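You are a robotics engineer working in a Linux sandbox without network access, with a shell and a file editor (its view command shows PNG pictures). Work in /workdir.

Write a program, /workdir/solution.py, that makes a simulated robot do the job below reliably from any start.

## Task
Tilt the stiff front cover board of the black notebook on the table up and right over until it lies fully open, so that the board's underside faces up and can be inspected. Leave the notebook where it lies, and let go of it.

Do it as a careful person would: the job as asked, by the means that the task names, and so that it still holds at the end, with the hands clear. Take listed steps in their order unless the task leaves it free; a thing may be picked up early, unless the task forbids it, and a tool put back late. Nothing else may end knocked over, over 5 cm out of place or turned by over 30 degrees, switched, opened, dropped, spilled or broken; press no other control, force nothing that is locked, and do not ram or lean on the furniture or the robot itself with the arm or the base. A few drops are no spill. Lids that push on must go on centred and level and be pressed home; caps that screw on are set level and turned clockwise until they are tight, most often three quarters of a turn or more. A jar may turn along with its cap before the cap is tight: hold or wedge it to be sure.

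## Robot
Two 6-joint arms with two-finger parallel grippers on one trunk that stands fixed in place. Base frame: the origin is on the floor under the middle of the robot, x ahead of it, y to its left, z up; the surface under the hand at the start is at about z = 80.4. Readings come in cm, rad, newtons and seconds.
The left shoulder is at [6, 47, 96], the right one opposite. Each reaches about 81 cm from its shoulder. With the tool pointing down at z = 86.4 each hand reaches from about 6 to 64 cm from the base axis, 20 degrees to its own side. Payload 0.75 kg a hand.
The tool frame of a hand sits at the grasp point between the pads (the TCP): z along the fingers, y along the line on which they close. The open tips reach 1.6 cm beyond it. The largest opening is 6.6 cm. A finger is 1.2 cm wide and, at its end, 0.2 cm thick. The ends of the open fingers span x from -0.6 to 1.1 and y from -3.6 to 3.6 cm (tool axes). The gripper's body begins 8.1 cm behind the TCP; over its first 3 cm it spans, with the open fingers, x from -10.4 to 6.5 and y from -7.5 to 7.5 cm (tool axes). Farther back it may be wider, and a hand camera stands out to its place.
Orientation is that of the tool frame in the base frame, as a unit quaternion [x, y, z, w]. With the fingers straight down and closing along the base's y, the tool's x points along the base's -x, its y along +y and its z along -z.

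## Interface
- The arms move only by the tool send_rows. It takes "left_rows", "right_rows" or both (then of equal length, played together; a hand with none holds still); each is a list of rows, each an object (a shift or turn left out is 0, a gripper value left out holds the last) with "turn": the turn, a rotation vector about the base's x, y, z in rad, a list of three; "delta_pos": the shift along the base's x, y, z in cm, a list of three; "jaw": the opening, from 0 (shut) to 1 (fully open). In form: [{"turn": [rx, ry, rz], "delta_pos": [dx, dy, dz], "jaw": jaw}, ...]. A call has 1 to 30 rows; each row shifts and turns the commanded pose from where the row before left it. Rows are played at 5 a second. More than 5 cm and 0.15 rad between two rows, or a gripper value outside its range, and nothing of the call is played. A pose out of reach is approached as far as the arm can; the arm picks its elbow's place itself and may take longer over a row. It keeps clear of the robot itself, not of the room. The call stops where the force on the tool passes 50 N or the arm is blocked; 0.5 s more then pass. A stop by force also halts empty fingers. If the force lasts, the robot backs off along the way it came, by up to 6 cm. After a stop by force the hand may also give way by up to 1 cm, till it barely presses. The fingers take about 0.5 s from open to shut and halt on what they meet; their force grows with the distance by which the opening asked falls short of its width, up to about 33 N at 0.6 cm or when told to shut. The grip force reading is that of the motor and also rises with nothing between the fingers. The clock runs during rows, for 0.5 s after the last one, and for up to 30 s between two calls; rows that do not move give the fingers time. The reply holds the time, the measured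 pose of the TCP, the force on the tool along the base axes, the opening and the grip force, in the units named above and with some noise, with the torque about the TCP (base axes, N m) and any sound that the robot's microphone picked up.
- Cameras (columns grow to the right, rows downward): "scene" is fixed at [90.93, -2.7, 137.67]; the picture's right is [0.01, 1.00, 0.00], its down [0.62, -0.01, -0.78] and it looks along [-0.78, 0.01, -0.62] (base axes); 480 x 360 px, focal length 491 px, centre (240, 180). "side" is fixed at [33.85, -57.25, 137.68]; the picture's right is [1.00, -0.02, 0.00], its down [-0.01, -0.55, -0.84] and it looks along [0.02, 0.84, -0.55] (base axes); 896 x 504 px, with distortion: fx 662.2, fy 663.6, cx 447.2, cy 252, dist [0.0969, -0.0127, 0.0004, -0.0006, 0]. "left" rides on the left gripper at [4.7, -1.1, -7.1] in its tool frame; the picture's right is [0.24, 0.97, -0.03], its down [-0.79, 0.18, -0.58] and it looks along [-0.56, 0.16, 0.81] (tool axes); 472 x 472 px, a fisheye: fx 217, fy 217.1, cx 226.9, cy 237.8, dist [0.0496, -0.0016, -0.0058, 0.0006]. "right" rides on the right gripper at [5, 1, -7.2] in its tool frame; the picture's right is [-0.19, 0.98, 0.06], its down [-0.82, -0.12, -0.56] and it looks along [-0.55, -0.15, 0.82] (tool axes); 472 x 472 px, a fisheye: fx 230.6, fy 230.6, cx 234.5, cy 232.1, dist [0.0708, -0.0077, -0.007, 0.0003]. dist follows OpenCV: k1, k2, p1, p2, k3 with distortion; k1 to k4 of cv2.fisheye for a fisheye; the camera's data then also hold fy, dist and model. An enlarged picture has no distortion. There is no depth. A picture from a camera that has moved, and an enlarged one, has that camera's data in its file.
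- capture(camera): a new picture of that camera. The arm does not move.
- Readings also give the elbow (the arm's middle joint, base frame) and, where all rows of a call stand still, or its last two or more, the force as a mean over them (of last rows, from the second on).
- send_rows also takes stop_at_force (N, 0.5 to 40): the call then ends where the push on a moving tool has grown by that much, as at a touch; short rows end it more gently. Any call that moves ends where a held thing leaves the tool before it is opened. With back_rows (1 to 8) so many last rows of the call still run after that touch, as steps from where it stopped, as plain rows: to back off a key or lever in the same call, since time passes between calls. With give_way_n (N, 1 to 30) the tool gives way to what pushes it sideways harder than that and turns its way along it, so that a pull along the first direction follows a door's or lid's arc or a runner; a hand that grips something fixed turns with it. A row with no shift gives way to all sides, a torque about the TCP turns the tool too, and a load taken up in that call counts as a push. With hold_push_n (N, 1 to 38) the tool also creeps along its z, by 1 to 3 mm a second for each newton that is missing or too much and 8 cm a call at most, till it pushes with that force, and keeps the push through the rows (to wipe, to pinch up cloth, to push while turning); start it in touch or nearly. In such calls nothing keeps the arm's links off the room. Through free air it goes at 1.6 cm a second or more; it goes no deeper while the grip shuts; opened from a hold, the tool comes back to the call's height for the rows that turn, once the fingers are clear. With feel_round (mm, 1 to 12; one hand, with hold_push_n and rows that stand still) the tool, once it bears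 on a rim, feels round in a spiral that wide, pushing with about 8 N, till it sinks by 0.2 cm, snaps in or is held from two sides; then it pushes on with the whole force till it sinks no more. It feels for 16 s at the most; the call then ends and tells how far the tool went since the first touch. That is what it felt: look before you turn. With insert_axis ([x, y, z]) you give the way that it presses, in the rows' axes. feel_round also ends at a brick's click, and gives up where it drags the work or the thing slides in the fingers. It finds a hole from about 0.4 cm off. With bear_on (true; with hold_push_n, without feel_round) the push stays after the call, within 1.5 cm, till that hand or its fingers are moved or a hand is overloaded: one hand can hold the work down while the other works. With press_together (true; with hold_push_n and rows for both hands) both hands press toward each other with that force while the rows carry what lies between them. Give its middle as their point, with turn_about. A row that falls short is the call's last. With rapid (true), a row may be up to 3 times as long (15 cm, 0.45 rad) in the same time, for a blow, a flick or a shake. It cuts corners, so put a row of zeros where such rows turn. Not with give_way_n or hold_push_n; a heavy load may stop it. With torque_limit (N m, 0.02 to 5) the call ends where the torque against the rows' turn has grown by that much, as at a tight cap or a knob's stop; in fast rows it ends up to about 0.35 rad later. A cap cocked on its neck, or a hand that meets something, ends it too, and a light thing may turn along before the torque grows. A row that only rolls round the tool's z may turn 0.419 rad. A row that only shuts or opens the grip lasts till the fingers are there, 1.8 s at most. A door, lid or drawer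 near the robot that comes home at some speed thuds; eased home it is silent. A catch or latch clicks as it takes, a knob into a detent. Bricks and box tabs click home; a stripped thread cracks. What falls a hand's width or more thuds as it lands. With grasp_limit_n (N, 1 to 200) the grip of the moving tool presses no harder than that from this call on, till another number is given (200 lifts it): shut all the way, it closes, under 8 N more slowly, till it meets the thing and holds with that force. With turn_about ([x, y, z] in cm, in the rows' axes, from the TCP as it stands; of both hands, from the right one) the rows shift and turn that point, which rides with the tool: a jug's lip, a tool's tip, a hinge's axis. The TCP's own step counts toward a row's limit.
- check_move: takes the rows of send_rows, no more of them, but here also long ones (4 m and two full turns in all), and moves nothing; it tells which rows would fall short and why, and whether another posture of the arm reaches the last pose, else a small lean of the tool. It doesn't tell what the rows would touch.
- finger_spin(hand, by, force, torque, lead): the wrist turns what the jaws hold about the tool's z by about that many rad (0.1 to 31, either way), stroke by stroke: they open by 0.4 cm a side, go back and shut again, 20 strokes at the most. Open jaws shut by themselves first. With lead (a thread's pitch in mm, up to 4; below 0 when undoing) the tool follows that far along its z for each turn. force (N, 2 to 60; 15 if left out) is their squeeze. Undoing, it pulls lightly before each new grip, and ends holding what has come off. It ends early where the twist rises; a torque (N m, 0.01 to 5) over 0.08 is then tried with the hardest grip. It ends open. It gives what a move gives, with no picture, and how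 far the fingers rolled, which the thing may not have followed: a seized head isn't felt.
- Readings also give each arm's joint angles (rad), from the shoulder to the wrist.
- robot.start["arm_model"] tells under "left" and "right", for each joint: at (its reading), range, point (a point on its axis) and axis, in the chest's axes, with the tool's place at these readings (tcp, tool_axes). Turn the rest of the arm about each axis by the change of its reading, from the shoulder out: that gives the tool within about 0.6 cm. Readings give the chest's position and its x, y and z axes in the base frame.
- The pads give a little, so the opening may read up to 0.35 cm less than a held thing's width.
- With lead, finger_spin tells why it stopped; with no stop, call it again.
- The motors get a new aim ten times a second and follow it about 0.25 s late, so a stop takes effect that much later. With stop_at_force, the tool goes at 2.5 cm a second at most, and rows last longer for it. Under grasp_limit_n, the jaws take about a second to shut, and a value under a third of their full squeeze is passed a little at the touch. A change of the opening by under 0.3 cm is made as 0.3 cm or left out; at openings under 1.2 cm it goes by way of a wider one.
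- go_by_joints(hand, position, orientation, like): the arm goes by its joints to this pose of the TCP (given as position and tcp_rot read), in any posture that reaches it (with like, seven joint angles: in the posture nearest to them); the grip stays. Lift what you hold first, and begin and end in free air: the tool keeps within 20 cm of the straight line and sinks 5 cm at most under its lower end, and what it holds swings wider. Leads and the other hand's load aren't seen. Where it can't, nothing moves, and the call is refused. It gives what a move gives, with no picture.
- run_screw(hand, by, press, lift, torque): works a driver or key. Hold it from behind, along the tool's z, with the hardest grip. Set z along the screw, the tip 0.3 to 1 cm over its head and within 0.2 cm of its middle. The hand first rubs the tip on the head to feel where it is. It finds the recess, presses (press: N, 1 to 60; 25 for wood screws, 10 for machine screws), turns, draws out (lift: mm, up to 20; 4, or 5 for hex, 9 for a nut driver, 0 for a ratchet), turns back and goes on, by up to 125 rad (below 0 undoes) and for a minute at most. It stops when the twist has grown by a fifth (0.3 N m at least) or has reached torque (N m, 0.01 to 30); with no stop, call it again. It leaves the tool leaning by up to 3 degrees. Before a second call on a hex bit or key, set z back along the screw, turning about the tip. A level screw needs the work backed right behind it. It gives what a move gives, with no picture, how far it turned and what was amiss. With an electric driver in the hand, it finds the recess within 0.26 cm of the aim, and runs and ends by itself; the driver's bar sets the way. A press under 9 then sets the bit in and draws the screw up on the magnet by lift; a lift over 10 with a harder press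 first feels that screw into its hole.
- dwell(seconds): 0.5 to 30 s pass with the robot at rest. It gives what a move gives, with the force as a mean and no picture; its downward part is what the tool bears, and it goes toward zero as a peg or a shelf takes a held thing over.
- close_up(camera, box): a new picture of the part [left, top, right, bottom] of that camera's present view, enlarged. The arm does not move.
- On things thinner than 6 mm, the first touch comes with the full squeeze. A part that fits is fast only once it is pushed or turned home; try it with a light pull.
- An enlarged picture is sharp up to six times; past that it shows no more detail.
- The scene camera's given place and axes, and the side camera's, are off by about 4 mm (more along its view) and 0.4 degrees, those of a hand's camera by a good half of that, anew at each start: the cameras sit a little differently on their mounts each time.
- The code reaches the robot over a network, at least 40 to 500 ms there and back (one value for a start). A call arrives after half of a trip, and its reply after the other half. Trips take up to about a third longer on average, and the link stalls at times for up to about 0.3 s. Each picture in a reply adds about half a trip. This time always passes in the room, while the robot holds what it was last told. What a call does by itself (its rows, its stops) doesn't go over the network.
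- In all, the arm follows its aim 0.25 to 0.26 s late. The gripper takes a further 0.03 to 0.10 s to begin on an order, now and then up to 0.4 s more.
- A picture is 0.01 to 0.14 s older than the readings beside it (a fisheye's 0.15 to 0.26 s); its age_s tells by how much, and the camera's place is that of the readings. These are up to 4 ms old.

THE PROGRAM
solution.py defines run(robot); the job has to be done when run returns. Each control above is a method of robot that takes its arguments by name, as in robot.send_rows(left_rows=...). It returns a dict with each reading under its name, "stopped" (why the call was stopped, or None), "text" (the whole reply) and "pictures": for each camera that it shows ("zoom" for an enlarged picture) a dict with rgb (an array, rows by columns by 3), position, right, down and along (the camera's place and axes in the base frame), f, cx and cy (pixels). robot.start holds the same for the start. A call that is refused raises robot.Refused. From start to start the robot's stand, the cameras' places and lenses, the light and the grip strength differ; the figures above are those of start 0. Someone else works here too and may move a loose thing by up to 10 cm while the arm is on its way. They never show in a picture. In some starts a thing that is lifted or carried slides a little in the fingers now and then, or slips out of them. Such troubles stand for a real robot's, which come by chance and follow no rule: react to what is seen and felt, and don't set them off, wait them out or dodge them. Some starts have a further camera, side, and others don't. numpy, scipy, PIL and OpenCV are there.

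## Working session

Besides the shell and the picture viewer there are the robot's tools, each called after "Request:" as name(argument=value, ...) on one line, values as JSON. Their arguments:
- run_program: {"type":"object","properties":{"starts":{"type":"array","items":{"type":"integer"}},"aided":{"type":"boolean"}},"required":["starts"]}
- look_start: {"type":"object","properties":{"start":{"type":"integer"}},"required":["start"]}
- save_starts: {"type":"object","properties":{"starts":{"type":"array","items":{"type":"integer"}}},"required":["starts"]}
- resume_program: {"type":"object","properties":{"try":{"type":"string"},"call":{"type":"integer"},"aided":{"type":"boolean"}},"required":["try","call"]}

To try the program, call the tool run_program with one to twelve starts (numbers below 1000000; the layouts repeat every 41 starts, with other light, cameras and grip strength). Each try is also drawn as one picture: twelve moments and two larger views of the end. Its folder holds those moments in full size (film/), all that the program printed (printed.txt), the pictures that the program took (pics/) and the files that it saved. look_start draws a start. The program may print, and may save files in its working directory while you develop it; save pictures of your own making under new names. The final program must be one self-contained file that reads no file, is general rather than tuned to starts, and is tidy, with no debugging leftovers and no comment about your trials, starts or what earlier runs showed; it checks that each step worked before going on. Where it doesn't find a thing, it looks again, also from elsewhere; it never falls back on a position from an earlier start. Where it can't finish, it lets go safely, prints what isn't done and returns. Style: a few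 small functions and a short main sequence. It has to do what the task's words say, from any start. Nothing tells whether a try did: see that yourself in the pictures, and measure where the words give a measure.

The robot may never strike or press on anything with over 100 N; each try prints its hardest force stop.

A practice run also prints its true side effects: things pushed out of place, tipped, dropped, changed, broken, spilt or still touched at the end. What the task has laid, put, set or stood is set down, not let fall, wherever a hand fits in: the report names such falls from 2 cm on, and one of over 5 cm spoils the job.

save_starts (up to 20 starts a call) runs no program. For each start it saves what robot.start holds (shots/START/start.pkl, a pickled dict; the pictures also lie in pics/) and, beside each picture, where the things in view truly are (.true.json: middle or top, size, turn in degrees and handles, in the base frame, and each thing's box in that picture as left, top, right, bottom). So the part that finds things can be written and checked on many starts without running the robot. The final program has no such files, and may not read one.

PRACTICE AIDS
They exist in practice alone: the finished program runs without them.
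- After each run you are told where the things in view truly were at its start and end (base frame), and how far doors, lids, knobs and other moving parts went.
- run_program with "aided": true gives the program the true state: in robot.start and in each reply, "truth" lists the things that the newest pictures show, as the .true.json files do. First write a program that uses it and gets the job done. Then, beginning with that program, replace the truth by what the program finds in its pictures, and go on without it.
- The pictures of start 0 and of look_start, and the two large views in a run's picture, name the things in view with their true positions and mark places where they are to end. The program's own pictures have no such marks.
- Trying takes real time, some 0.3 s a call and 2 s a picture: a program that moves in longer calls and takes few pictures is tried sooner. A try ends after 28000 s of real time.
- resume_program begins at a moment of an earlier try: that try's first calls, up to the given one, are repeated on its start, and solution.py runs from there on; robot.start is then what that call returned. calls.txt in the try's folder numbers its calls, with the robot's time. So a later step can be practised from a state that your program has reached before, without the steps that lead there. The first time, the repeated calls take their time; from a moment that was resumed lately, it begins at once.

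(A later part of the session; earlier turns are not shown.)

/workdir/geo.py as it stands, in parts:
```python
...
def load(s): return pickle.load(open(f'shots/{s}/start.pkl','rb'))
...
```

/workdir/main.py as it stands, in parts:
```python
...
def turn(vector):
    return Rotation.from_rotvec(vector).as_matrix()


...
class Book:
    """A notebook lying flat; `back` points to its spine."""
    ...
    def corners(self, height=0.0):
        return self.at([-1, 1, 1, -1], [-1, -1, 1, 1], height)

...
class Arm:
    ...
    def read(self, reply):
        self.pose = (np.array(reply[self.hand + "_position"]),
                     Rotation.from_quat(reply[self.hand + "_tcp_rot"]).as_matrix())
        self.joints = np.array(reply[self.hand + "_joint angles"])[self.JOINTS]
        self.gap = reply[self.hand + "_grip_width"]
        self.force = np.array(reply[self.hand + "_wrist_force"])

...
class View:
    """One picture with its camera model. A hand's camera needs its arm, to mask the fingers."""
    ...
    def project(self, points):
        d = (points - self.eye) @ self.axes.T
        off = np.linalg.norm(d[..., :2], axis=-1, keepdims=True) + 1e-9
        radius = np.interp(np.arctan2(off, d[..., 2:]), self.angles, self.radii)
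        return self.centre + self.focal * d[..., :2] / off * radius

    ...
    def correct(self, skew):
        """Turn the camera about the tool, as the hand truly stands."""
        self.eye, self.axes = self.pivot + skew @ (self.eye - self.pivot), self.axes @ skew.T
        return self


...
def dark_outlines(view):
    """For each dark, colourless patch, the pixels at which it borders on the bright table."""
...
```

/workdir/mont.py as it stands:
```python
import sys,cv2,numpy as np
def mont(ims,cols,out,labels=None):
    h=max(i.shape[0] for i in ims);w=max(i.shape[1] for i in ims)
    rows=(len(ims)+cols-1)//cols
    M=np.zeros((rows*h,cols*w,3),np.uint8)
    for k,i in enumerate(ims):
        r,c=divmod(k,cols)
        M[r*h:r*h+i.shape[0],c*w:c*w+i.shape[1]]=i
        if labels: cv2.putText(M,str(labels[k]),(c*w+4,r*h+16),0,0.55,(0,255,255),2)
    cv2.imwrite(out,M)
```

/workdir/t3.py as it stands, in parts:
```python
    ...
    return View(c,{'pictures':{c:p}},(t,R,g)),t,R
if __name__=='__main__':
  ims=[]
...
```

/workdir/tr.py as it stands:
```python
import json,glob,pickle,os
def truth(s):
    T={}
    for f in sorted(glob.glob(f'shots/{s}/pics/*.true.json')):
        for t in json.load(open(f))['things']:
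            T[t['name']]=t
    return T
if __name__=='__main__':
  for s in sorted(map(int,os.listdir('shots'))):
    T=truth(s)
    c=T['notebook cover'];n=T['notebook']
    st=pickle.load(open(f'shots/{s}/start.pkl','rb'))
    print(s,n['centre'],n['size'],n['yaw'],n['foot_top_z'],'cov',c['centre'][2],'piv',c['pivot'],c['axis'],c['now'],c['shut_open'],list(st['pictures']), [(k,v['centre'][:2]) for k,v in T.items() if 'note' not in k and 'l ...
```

```bash
cd /workdir && for s in 11 22 9; do echo == $s; cut -c1-170 runs/010_start$s/log.txt | head -42; done
```

```text
== 11
found [42.89 -7.72 81.08 -0.12 17.05  1.37]
4.3 travel left [ 31.99  30.01 108.98] err [ 0.49 -0.44  0.12] [ 0.58 -0.13  1.62  0.01  1.66  0.58] | -0.0 [51.4, -8.2, 81.9] 173.0
6.1 travel right [ 31.99 -29.99 108.98] err [ 0.24  0.2  -0.32] [ 0.58 -0.13  1.64  0.    1.66  0.58] | -0.0 [51.4, -8.2, 81.9] 173.0
check {'stopped': None, 'text': 'every row is in reach', 'every row is in reach': '', 'pictures': {}}
plan right -1 (0.7, 0.6) (0, 25)
10.2 travel right [ 38.18 -21.78  96.74] err [-0.29  0.    0.59] [ 0.25  0.05  2.21  1.39  0.99 -0.55] | -0.0 [51.4, -8.2, 81.9] 173.0
aim [43.752, -8.488, 81.433, -0.122, 17.051, 1.371] [-3.04, -1.1, 4.29]
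12.4 step bes2.5,4.0 err [ 0.   -0.11 -0.09] gap 6.59 F [1.7 1.1 6.5] | -0.0 [51.4, -8.2, 81.9] 173.0
aim [43.837, -8.642, 81.024, -0.123, 17.051, 1.372] [-1.79, -0.84, 4.23]
14.6 step bes2,1.2 err [-0.31 -0.3  -0.19] gap 6.59 F [-9.8 -3.5  6.4] | -0.0 [51.4, -8.2, 81.9] 173.0
15.4 shift [ 38.9  -21.99  85.27] gap 6.59 F [-9.2 -3.1  6.9] | -0.0 [51.4, -8.2, 81.9] 173.0
16.3 shift [ 38.92 -22.    84.96] gap 6.59 F [-9.  -3.6  5.8] | -0.0 [51.4, -8.2, 81.9] 173.0
17.1 shift [ 38.99 -21.99  84.86] gap 6.53 F [-14.1  -7.7  13.8] | -0.0 [51.4, -8.2, 81.9] 173.0
17.9 shift [ 39.01 -22.01  84.84] gap 6.5 F [-14.5  -9.2  16.1] | -0.0 [51.4, -8.2, 81.9] 173.0
aim [43.874, -8.6, 80.914, -0.124, 17.051, 1.372] [-1.37, -0.73, 4.34]
tip [-0.12 -0.13 -0.12]
19.5 step bes1.2,0.8 err [-0.01  0.04 -0.51] gap 6.59 F [-8.2 -3.2  1.8] | -0.0 [51.4, -8.2, 81.9] 173.0
20.6 step bes1.2,0.8 err [-0.05  0.03 -0.55] gap 6.58 F [10.7  3.6 -3.8] | -0.0 [51.4, -8.2, 81.9] 173.0
21.6 step bes1.2,0.8 err [-0.2  -0.04 -0.5 ] gap 6.58 F [-1.5  1.3 -8.3] | -0.0 [51.4, -8.2, 81.9] 173.0
22.5 step bes1.2,0.8 err [-0.05 -0.04 -0.44] gap 6.59 F [ -2.8   0.4 -11.8] | -0.0 [51.4, -8.2, 81.9] 173.0
23.3 step bes1.2,0.8 err [0.03 0.02 0.04] gap 6.59 F [ 10.6   1.4 -11.2] | -0.0 [51.4, -8.2, 81.9] 173.0
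aim [43.798, -8.61, 81.004, -0.125, 17.051, 1.372] [-1.47, -0.94, 4.25]
24.9 step bes0.5,0.8 err [-0.07 -0.11 -0.28] gap 6.59 F [-9.4 -4.3  6.5] | -0.0 [51.4, -8.2, 81.9] 173.0
26.6 step bes0.5,0.8 err [-0.01  0.07  0.14] gap 6.59 F [ 0.1 -0.8 -9.1] | -0.0 [51.4, -8.2, 81.9] 173.0
28.0 step bes0.5,0.8 err [ 0.   -0.06  0.05] gap 6.59 F [2.8 2.2 6.4] | -0.0 [51.4, -8.2, 81.9] 173.0
29.1 step bes0.05,0.8 err [-0.04 -0.15 -0.21] gap 6.59 F [-9.4 -3.3  4.9] | -0.0 [51.4, -8.2, 81.9] 173.0
30.5 step bes-0.35,0.8 err [-0.03  0.03 -0.05] gap 6.59 F [-0.5 -0.9 -9.5] | -0.0 [51.4, -8.2, 81.9] 173.0
31.4 step deg0 err [-0.06  0.05 -0.02] gap 6.59 F [-2.9  1.3 -8.8] | -0.0 [51.4, -8.2, 81.9] 173.0
32.2 step deg2 err [-0.05 -0.    0.04] gap 6.59 F [  2.3  -1.2 -10.3] | -0.0 [51.4, -8.2, 81.9] 173.0
33.1 step deg4 err [ 0.    0.07 -0.07] gap 6.59 F [ -0.9  -0.6 -11. ] | -0.0 [51.4, -8.2, 81.9] 173.0
34.1 step deg7 err [ 0.07 -0.01 -0.02] gap 6.59 F [2.1 2.2 5.8] | -0.0 [51.4, -8.2, 81.9] 173.0
35.2 step deg10 err [-0.04 -0.08 -0.12] gap 6.59 F [-11.   -2.2   6.3] | -0.0 [51.4, -8.2, 81.9] 173.0
36.4 step deg15 err [-0.08 -0.04 -0.05] gap 6.59 F [-10.2  -1.3   7. ] | -0.0 [51.4, -8.2, 81.9] 173.0
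37.9 step deg20 err [-0.03  0.05 -0.01] gap 6.59 F [ -1.4  -2.3 -11. ] | -0.0 [51.4, -8.2, 81.9] 173.0
39.1 step deg26 err [0.08 0.05 0.03] gap 6.59 F [ -1.3  -1.9 -10.6] | -0.0 [51.4, -8.2, 81.9] 173.0
40.2 step deg32 err [ 0.06 -0.02  0.03] gap 6.02 F [ -0.3  -1.2 -10.4] | -0.0 [51.4, -8.2, 81.9] 173.0
41.4 step deg40 err [ 0.1  -0.04 -0.09] gap 5.31 F [ -0.8  -1.1 -10.3] | -0.0 [51.4, -8.2, 81.9] 173.0
42.7 step deg48 err [ 0.06  0.07 -0.08] gap 4.51 F [ 0.4 -1.  -9.3] | -0.0 [51.4, -8.2, 81.9] 173.0
44.7 step deg56 err [ 0.03  0.08 -0.03] gap 3.81 F [ 0.1 -0.7 -9.4] | -0.0 [51.4, -8.2, 81.9] 173.0
46.1 step deg64 err [-0.14  0.08 -0.03] gap 3.3 F [-12.6  -3.9   3.6] | -0.0 [51.4, -8.2, 81.9] 173.0
47.5 step deg72 err [-0.07 -0.03 -0.16] gap 2.59 F [-11.2  -4.8   2.1] | -0.0 [51.4, -8.2, 81.9] 173.0
48.5 step deg80 err [-0.04 -0.01 -0.13] gap 2.59 F [-13.1  -5.8   2.2] | -0.0 [51.4, -8.2, 81.9] 173.0
== 22
found [43.14 -2.24 84.19 -0.1  17.3   1.37]
4.7 travel left [ 32.    30.02 109.  ] err [ 0.23 -0.26 -0.02] [ 0.58 -0.14  1.63  0.01  1.66  0.57] | -0.0 [52.0, -2.3, 85.6] 174.0
7.8 travel right [ 32.   -29.98 109.  ] err [0.24 0.49 0.15] [ 0.58 -0.14  1.62  0.01  1.67  0.58] | -0.0 [52.0, -2.3, 85.6] 174.0
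check {'stopped': None, 'text': 'every row is in reach', 'every row is in reach': '', 'pictures': {}}
plan right -1 (0.7, 0.6) (0, 25)
11.8 travel right [ 38.63 -16.55  99.85] err [-0.2   0.07  0.73] [ 0.4   0.06  2.07  1.36  0.92 -0.37] | -0.0 [52.0, -2.3, 85.6] 174.0
aim [43.261, -1.832, 84.554, -0.103, 17.302, 1.371] [-0.7, -1.49, 0.32]
13.9 step bes2.5,4.0 err [ 0.18 -0.38  0.1 ] gap 6.59 F [3.8 0.  4. ] | -0.0 [52.0, -2.3, 85.6] 174.0
aim [43.297, -1.759, 84.585, -0.104, 17.302, 1.372] [-0.8, -1.26, 0.37]
15.9 step bes2,1.2 err [ 0.18 -0.18  0.14] gap 6.59 F [-2.9 -4.2  7.7] | -0.0 [52.0, -2.3, 85.6] 174.0
16.8 shift [ 39.11 -15.24  89.45] gap 6.59 F [-4.9 -4.3  9.6] | -0.0 [52.0, -2.3, 85.6] 174.0
17.7 shift [ 39.16 -15.21  89.33] gap 6.59 F [-4.3 -3.8 13.1] | -0.0 [52.0, -2.3, 85.6] 174.0
18.6 shift [ 39.04 -15.06  88.75] gap 6.59 F [-3.7 -2.3  9.2] | -0.0 [52.0, -2.3, 85.6] 174.0
19.5 shift [ 39.08 -15.03  88.61] gap 6.59 F [-4.  -1.1 12. ] | -0.0 [52.0, -2.3, 85.6] 174.0
20.3 shift [ 39.09 -14.99  88.46] gap 6.59 F [-0.4  0.2 12.5] | -0.0 [52.0, -2.3, 85.6] 174.0
21.2 shift [ 39.09 -15.    88.44] gap 6.55 F [ 0.7 -2.3 15.3] | -0.0 [52.0, -2.3, 85.6] 174.0
22.1 shift [ 39.09 -15.02  88.42] gap 6.51 F [-2.9 -4.5 18.7] | -0.0 [52.0, -2.3, 85.6] 174.0
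aim [43.378, -1.778, 84.685, -0.104, 17.302, 1.371] [-0.72, -1.35, 0.39]
tip [ 0.01  0.02 -0.31]
24.1 step bes1.2,0.8 err [ 0.04 -0.59 -0.61] gap 6.55 F [ -6.  -11.5   1.8] | -0.0 [52.0, -2.3, 85.6] 174.0
25.0 step bes1.2,0.8 err [-0.35 -0.12 -0.55] gap 6.59 F [-7.4 -3.5 -0.4] | -0.0 [52.0, -2.3, 85.6] 174.0
26.2 step bes1.2,0.8 err [-0.17 -0.01 -0.28] gap 6.59 F [-10.4  -2.   -2.1] | -0.0 [52.0, -2.3, 85.6] 174.0
27.1 step bes1.2,0.8 err [ 0.01 -0.06 -0.2 ] gap 6.59 F [ 8.1  5.2 -2.8] | -0.0 [52.0, -2.3, 85.6] 174.0
28.3 step bes1.2,0.8 err [-0.1   0.19 -0.16] gap 6.59 F [-2.3 -2.7 -5.5] | -0.0 [52.0, -2.3, 85.6] 174.0
29.4 step bes1.2,0.8 err [ 0.09  0.06 -0.  ] gap 6.59 F [ 8.7  7.5 -5.4] | -0.0 [52.0, -2.3, 85.6] 174.0
aim [43.331, -1.735, 84.634, -0.104, 17.302, 1.371] [-0.71, -1.17, 0.35]
31.1 step bes0.5,0.8 err [-0.11  0.07 -0.19] gap 6.59 F [-12.3  -7.9   5.1] | -0.0 [52.0, -2.3, 85.6] 174.0
32.2 step bes0.5,0.8 err [-0.18 -0.12 -0.43] gap 6.59 F [10.5  6.7 -8.7] | -0.0 [52.0, -2.3, 85.6] 174.0
33.3 step bes0.5,0.8 err [-0.15  0.09 -0.02] gap 6.59 F [-1.4 -2.4 -9.1] | -0.0 [52.0, -2.3, 85.6] 174.0
34.6 step bes0.5,0.8 err [-0.04  0.09 -0.2 ] gap 6.59 F [-9.7 -3.5  4.9] | -0.0 [52.0, -2.3, 85.6] 174.0
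36.0 step bes0.5,0.8 err [-0.02  0.02 -0.04] gap 6.59 F [-2.9  0.2 -8.9] | -0.0 [52.0, -2.3, 85.6] 174.0
37.3 step bes0.05,0.8 err [-0.1  -0.03  0.06] gap 6.59 F [-11.3  -7.1   2.8] | -0.0 [52.0, -2.3, 85.6] 174.0
38.1 step bes-0.35,0.8 err [-0.03 -0.11  0.05] gap 6.59 F [-11.6  -9.    5.2] | -0.0 [52.0, -2.3, 85.6] 174.0
39.7 step deg0 err [0.03 0.17 0.04] gap 6.59 F [ -1.3  -2.6 -10. ] | -0.0 [52.0, -2.3, 85.6] 174.0
40.8 step deg2 err [ 0.17 -0.15  0.07] gap 6.59 F [-4.2  0.3 -8.2] | -0.0 [52.0, -2.3, 85.6] 174.0
41.7 step deg4 err [-0.08 -0.07  0.01] gap 6.59 F [-1.3 -1.5 -9. ] | -0.0 [52.0, -2.3, 85.6] 174.0
43.0 step deg7 err [ 0.04 -0.    0.15] gap 6.59 F [-12.3  -3.7   6.1] | -0.0 [52.0, -2.3, 85.6] 174.0
43.8 step deg10 err [-0.13  0.17  0.33] gap 6.59 F [-13.8  -3.    9.6] | -0.0 [52.0, -2.3, 85.6] 174.0
45.2 step deg15 err [-0.18  0.48  0.82] gap 6.59 F [-15.9  -2.5  15.2] | -0.0 [52.0, -2.3, 85.6] 174.0
47.0 step deg20 err [ 0.26 -0.17  0.03] gap 6.59 F [-2.4 -1.4 -8.5] | -0.0 [52.0, -2.3, 85.6] 174.0
48.1 step deg26 err [-0.2   0.18 -0.16] gap 6.59 F [-1.9 -2.6 -8.5] | -0.0 [52.0, -2.3, 85.6] 174.0
49.4 step deg32 err [ 0.07 -0.23 -0.02] gap 6.01 F [-1.9 -1.1 -9.3] | -0.0 [52.0, -2.3, 85.6] 174.0
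== 9
found [41.86 -8.83 82.35 -0.1  15.45  1.36]
4.7 travel left [ 32.01  30.   108.98] err [ 0.41 -0.27  0.17] [ 0.58 -0.14  1.62  0.01  1.66  0.57] | -0.0 [49.6, -9.2, 83.0] 174.0
6.8 travel right [ 32.01 -30.   108.98] err [ 0.12  0.1  -0.13] [ 0.58 -0.14  1.64  0.    1.66  0.58] | -0.0 [49.6, -9.2, 83.0] 174.0
check {'stopped': None, 'text': 'every row is in reach', 'every row is in reach': '', 'pictures': {}}
plan right -1 (0.7, 0.6) (0, 25)
10.7 travel right [ 37.84 -21.84  98.01] err [-0.37  0.01  0.72] [ 0.25  0.02  2.19  1.34  1.02 -0.49] | -0.0 [49.6, -9.2, 83.0] 174.0
aim [41.185, -8.622, 81.894, -0.104, 15.455, 1.359] [-0.81, -1.33, -1.28]
12.8 step bes2.5,4.0 err [-0.02 -0.24 -0.14] gap 6.61 F [ 5.3 -0.4  4.9] | -0.0 [49.6, -9.2, 83.0] 174.0
aim [41.229, -8.376, 81.938, -0.104, 15.455, 1.362] [-1.05, -1.38, -1.37]
14.9 step bes2,1.2 err [-0.18 -0.33 -0.32] gap 6.61 F [-12.2  -4.1   5.8] | -0.0 [49.6, -9.2, 83.0] 174.0
15.9 shift [ 37.14 -20.71  86.23] gap 6.61 F [-8.2 -3.   6.3] | -0.0 [49.6, -9.2, 83.0] 174.0
16.8 shift [ 37.12 -20.7   85.93] gap 6.57 F [-12.2  -5.9   9.4] | -0.0 [49.6, -9.2, 83.0] 174.0
17.7 shift [ 37.14 -20.73  85.89] gap 6.5 F [-15.4 -10.4  15.5] | -0.0 [49.6, -9.2, 83.0] 174.0
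18.6 shift [ 37.16 -20.77  85.89] gap 6.43 F [-17.4 -14.2  21.1] | -0.0 [49.6, -9.2, 83.0] 174.0
aim [41.312, -8.25, 82.06, -0.104, 15.455, 1.362] [-1.26, -1.06, -1.2]
tip [0.07 0.06 0.05]
20.3 step bes1.2,0.7 err [-0.12 -0.12 -0.33] gap 6.61 F [-11.1  -5.1   3.8] | -0.0 [49.6, -9.2, 83.0] 174.0
21.2 step bes1.2,0.7 err [-0.17 -0.03 -0.38] gap 6.61 F [-8.7 -3.  -0.1] | -0.0 [49.6, -9.2, 83.0] 174.0
22.2 step bes1.2,0.7 err [-0.06 -0.12 -0.4 ] gap 6.61 F [-6.2 -1.7 -5. ] | -0.0 [49.6, -9.2, 83.0] 174.0
23.1 step bes1.2,0.7 err [-0.03 -0.01 -0.3 ] gap 6.61 F [-3.4 -2.8 -9.1] | -0.0 [49.6, -9.2, 83.0] 174.0
24.0 step bes1.2,0.7 err [0.09 0.01 0.06] gap 6.61 F [12.3  3.6 -9.1] | -0.0 [49.6, -9.2, 83.0] 174.0
aim [41.279, -8.255, 82.101, -0.104, 15.455, 1.363] [-1.24, -1.07, -1.25]
25.7 step bes0.5,0.7 err [ 0.01 -0.08 -0.06] gap 6.61 F [-11.4  -5.9   5.7] | -0.0 [49.6, -9.2, 83.0] 174.0
26.6 step bes0.05,0.7 err [ 0.01 -0.02 -0.02] gap 6.61 F [-11.   -5.5   4.3] | -0.0 [49.6, -9.2, 83.0] 174.0
27.6 step bes-0.35,0.7 err [-0.06  0.04 -0.03] gap 6.61 F [-11.5  -6.1   4.6] | -0.0 [49.6, -9.2, 83.0] 174.0
28.9 step deg0 err [-0.02  0.05 -0.1 ] gap 6.61 F [-2.8 -3.2 -8.5] | -0.0 [49.6, -9.2, 83.0] 174.0
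30.0 step deg2 err [ 0.06  0.08 -0.01] gap 6.61 F [-3.   0.8 -8.9] | 1.0 [49.6, -9.2, 83.0] 174.0
30.9 step deg4 err [ 0.08 -0.05 -0.01] gap 6.61 F [-5.1  0.1 -9. ] | 2.9 [49.6, -9.2, 83.0] 174.0
32.0 step deg7 err [ 0.1  -0.09 -0.05] gap 6.61 F [-8.  -2.4  4.9] | 5.5 [49.6, -9.2, 83.0] 174.0
33.0 step deg10 err [-0.03 -0.12 -0.11] gap 6.61 F [-9.6 -2.3  5. ] | 8.0 [49.6, -9.1, 83.0] 174.0
34.4 step deg15 err [-0.05 -0.02 -0.08] gap 6.61 F [-11.3  -4.2   5.1] | 13.2 [49.6, -9.1, 83.0] 173.0
35.9 step deg20 err [ 0.04  0.04 -0.04] gap 6.61 F [-4.5 -2.5 -9.6] | 18.7 [49.6, -9.0, 83.0] 173.0
37.1 step deg26 err [-0.12 -0.06 -0.03] gap 6.61 F [-3.8 -1.1 -9.5] | 24.0 [49.6, -9.0, 83.0] 173.0
38.2 step deg32 err [-0.1   0.08 -0.03] gap 6.01 F [-3.5 -2.5 -8.9] | 29.9 [49.6, -9.0, 83.0] 173.0
39.4 step deg40 err [ 0.05 -0.03  0.11] gap 5.27 F [-0.8 -1.9 -8.3] | 38.8 [49.6, -9.0, 83.0] 173.0
40.5 step deg48 err [-0.05 -0.01 -0.03] gap 4.57 F [-2.9 -3.1 -9.5] | 45.9 [49.6, -9.0, 83.0] 173.0
41.9 step deg56 err [ 0.02  0.01 -0.09] gap 3.85 F [-2.5 -2.9 -8.6] | 54.0 [49.6, -9.0, 83.0] 173.0
43.0 step deg64 err [ 0.05 -0.06 -0.05] gap 3.19 F [-2.5 -2.7 -8.3] | 62.6 [49.6, -9.0, 83.0] 173.0
44.3 step deg72 err [-0.01  0.1   0.19] gap 2.59 F [-13.5  -5.2   0.5] | 70.9 [49.6, -9.0, 83.0] 173.0
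45.5 step deg80 err [-0.01  0.   -0.04] gap 2.59 F [-13.9  -7.5   0.6] | 77.0 [49.6, -9.0, 83.0] 173.0
46.6 step deg88 err [-0.04 -0.01 -0.09] gap 2.59 F [-14.1  -7.9   1.7] | 83.5 [49.6, -9.0, 83.0] 173.0
47.7 step deg96 err [-0.12  0.07 -0.07] gap 2.59 F [-13.4  -6.1   1.4] | 89.7 [49.6, -9.0, 83.0] 173.0
```

View /workdir/runs/010_start11/film.png

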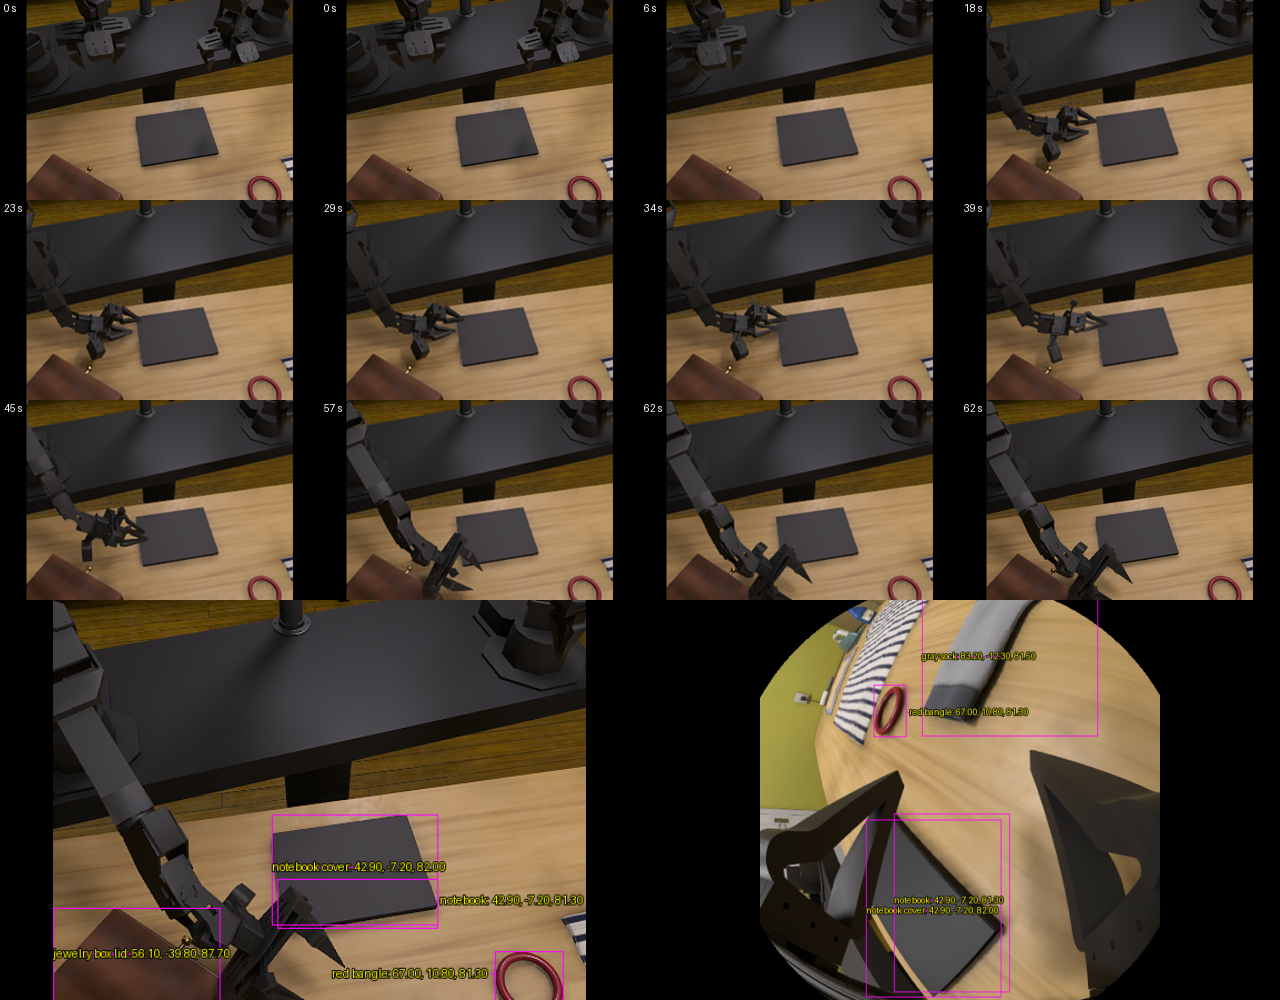

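```bash
cd /workdir && ls runs/010_start11/pics runs/010_start22/pics; cat > t6.py <<'EOF'
import sys,glob,json,cv2,numpy as np
from mont import mont
ims=[];L=[]
for d in sys.argv[1:]:
    F=[f for f in sorted(glob.glob(f'runs/{d}/pics/*.png')) if int(f.split('/')[-1][:3])>6 and ('left' in f or 'right' in f)][2:5]
    for f in F:
        i=cv2.imread(f); i=np.uint8(255*(i/255.)**0.6)
        x0=200 if 'left' in f else 60
        ims.append(cv2.resize(i[110:330,x0:x0+220],None,fx=2.5,fy=2.5,interpolation=cv2.INTER_CUBIC));L.append(d+f[-14:])
mont(ims,3,'my/z.png',L)
EOF
python3 t6.py 010_start11 010_start22 010_start9
```

```text
runs/010_start11/pics:
000_left.json
000_left.png
000_right.json
000_right.png
000_scene.json
000_scene.png
000_side.json
000_side.png
001_scene.json
001_scene.png
002_right.json
002_right.png
003_left.json
003_left.png
004_side.json
004_side.png
010_right.json
010_right.png
013_right.json
013_right.png
020_right.json
020_right.png
027_right.json
027_right.png
040_right.json
040_right.png
048_right.json
048_right.png
061_right.json
061_right.png

runs/010_start22/pics:
000_left.json
000_left.png
000_right.json
000_right.png
000_scene.json
000_scene.png
000_side.json
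000_side.png
001_scene.json
001_scene.png
002_right.json
002_right.png
003_left.json
003_left.png
004_side.json
004_side.png
010_right.json
010_right.png
013_right.json
013_right.png
023_right.json
023_right.png
031_right.json
031_right.png
047_right.json
047_right.png
055_right.json
055_right.png
069_right.json
069_right.png
```

View /workdir/my/z.png

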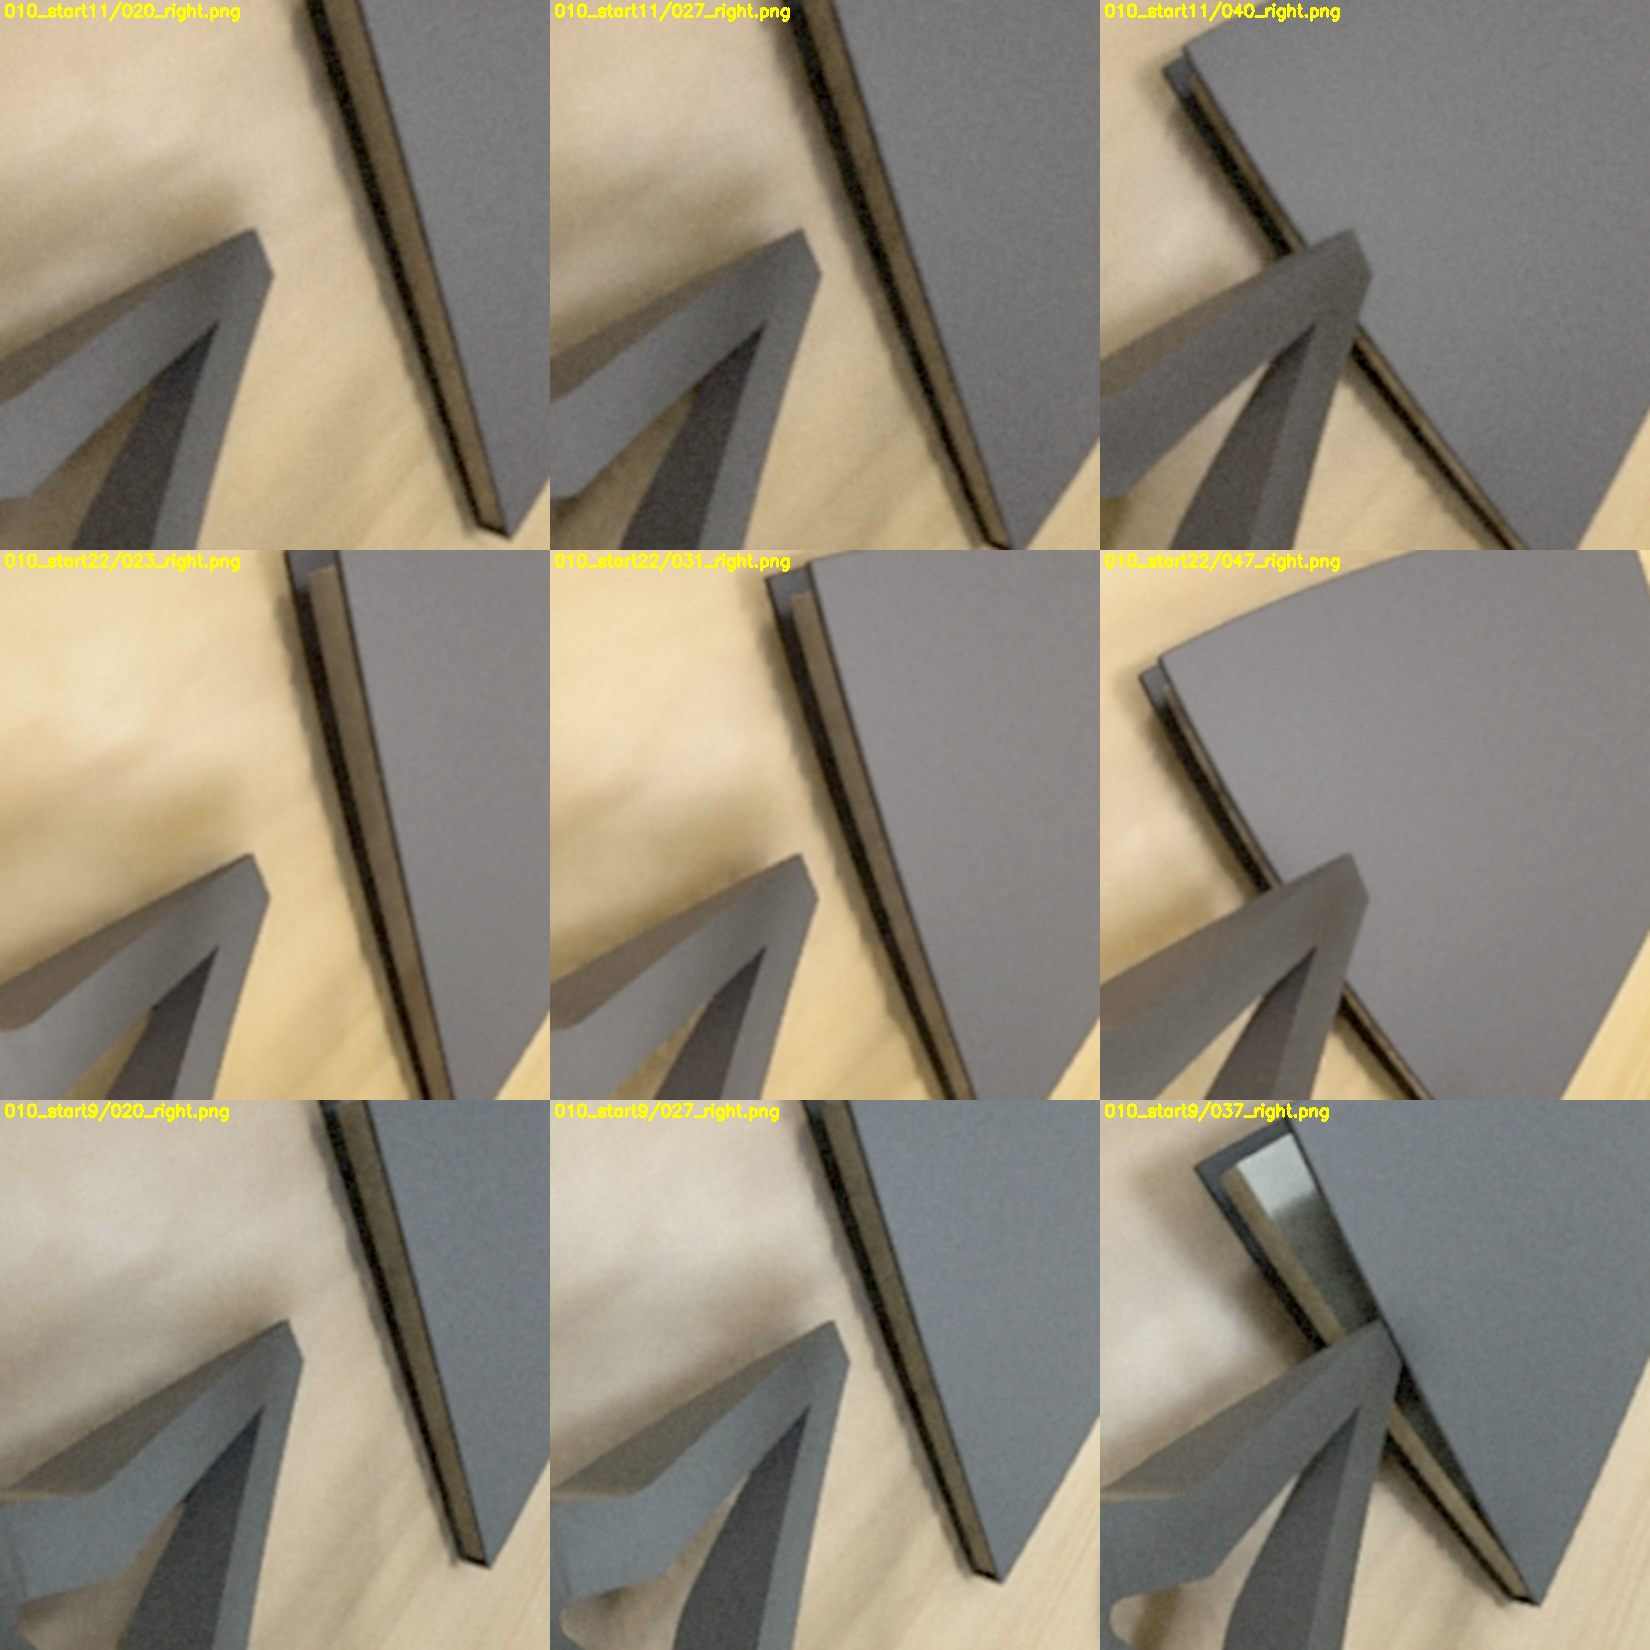

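```bash
cd /workdir && cat runs/010_start11/pics/027_right.json; head -40 runs/010_start11/calls.txt | cut -c1-200; ls runs/010_start11; cat > t7.py <<'EOF'
import sys,glob,json,cv2,numpy as np,re
from mont import mont
from main import *
def pic(f):
    p=json.load(open(f.replace('.png','.json'))); p['rgb']=cv2.imread(f)[...,::-1]; return p
if __name__=='__main__':
  print(pic('runs/010_start11/pics/027_right.png').keys())
EOF
python3 t7.py
```

```text
{"position": [33.51, -25.24, 90.23], "right": [0.3281, 0.4775, 0.8151], "down": [0.6359, -0.7497, 0.1832], "along": [0.6986, 0.4582, -0.5497], "f": 239.4, "cx": 236.3, "cy": 248.2, "fy": 239.4, "dist": [0.0233, -0.0051, -0.0048, 0.0005], "model": "fisheye", "age_s": 0.228}1 0.1 s capture
2 0.3 s capture
3 0.5 s capture
4 0.7 s capture
5 4.3 s send_rows
6 6.1 s send_rows
7 6.8 s check_move
8 10.2 s send_rows
9 10.4 s capture
10 12.4 s send_rows
11 12.6 s capture
12 14.6 s send_rows
13 15.4 s send_rows
14 16.3 s send_rows
15 17.1 s send_rows
16 17.9 s send_rows
17 18.1 s capture
18 19.5 s send_rows
19 20.6 s send_rows
20 21.6 s send_rows
21 22.5 s send_rows
22 23.3 s send_rows
23 23.4 s capture
24 24.9 s send_rows
25 26.6 s send_rows
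26 28.0 s send_rows
27 29.1 s send_rows
28 30.5 s send_rows
29 31.4 s send_rows
30 32.2 s send_rows
31 33.1 s send_rows
32 34.1 s send_rows
33 35.2 s send_rows
34 35.3 s capture
35 36.4 s send_rows
36 37.9 s send_rows
37 39.1 s send_rows
38 40.2 s send_rows
39 41.4 s send_rows
40 42.7 s send_rows
calls.txt
film
film.png
log.txt
pics
printed.txt
solution.py
dict_keys(['position', 'right', 'down', 'along', 'f', 'cx', 'cy', 'fy', 'dist', 'model', 'age_s', 'rgb'])
```

```bash
cd /workdir && cat > t7.py <<'EOF'
import sys,glob,json,cv2,numpy as np,re
from mont import mont
from main import *
from geo import load
def pic(f):
    p=json.load(open(f.replace('.png','.json'))); p['rgb']=cv2.imread(f)[...,::-1]; return p
class A: pass
def armfor(p,st,hand,gap=6.6):
    p0=st['pictures'][hand];R0=Rotation.from_quat(st[hand+'_tcp_rot']).as_matrix()
    C0=np.array([p0['right'],p0['down'],p0['along']]).T;C=np.array([p['right'],p['down'],p['along']]).T
    R=C@C0.T@R0;a=A();a.pose=(np.array(p['position'])-R@R0.T@(np.array(p0['position'])-st[hand+'_position']),R);a.gap=gap;return a
if __name__=='__main__':
  ims=[];L=[]
  for d in sys.argv[1:]:
    st=load(int(d.split('start')[1]))
    F=[f for f in sorted(glob.glob(f'runs/{d}/pics/*.png')) if int(f.split('/')[-1][:3])>6 and ('left' in f or 'right' in f)]
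    aims=[eval(l[4:].replace('] [','],[')) for l in open(f'runs/{d}/log.txt') if l.startswith('aim')]
    f=F[3];b,sk=aims[3];hand='left' if 'left' in f else 'right'
    p=pic(f);v=View(p,armfor(p,st,hand));E=np.concatenate(list(dark_outlines(v)));v.correct(turn(np.radians(sk)));book=Book(*b)
    i=cv2.imread(f); i=np.uint8(255*(i/255.)**0.6);x0=170 if hand=='left' else 100;y0=80;S=3
    i=cv2.resize(i[y0:y0+270,x0:x0+200],None,fx=S,fy=S,interpolation=cv2.INTER_CUBIC)
    def dots(P,c):
        for q in P: cv2.circle(i,tuple(np.int32((q+.5-[x0,y0])*S)),1,c,-1)
    dots(E[::3],(0,0,255))
    for h,c in((0,(0,255,0)),(book.height,(255,255,0))):
        C=book.corners(h);dots(v.project(np.linspace(C,np.roll(C,-1,0),30).reshape(-1,3)),c)
    ims.append(i);L.append(d)
  mont(ims,3,'my/z.png',L)
EOF
python3 t7.py 010_start11 010_start22 010_start9 010_start1 010_start7 010_start26
```

```text
(no output)
```

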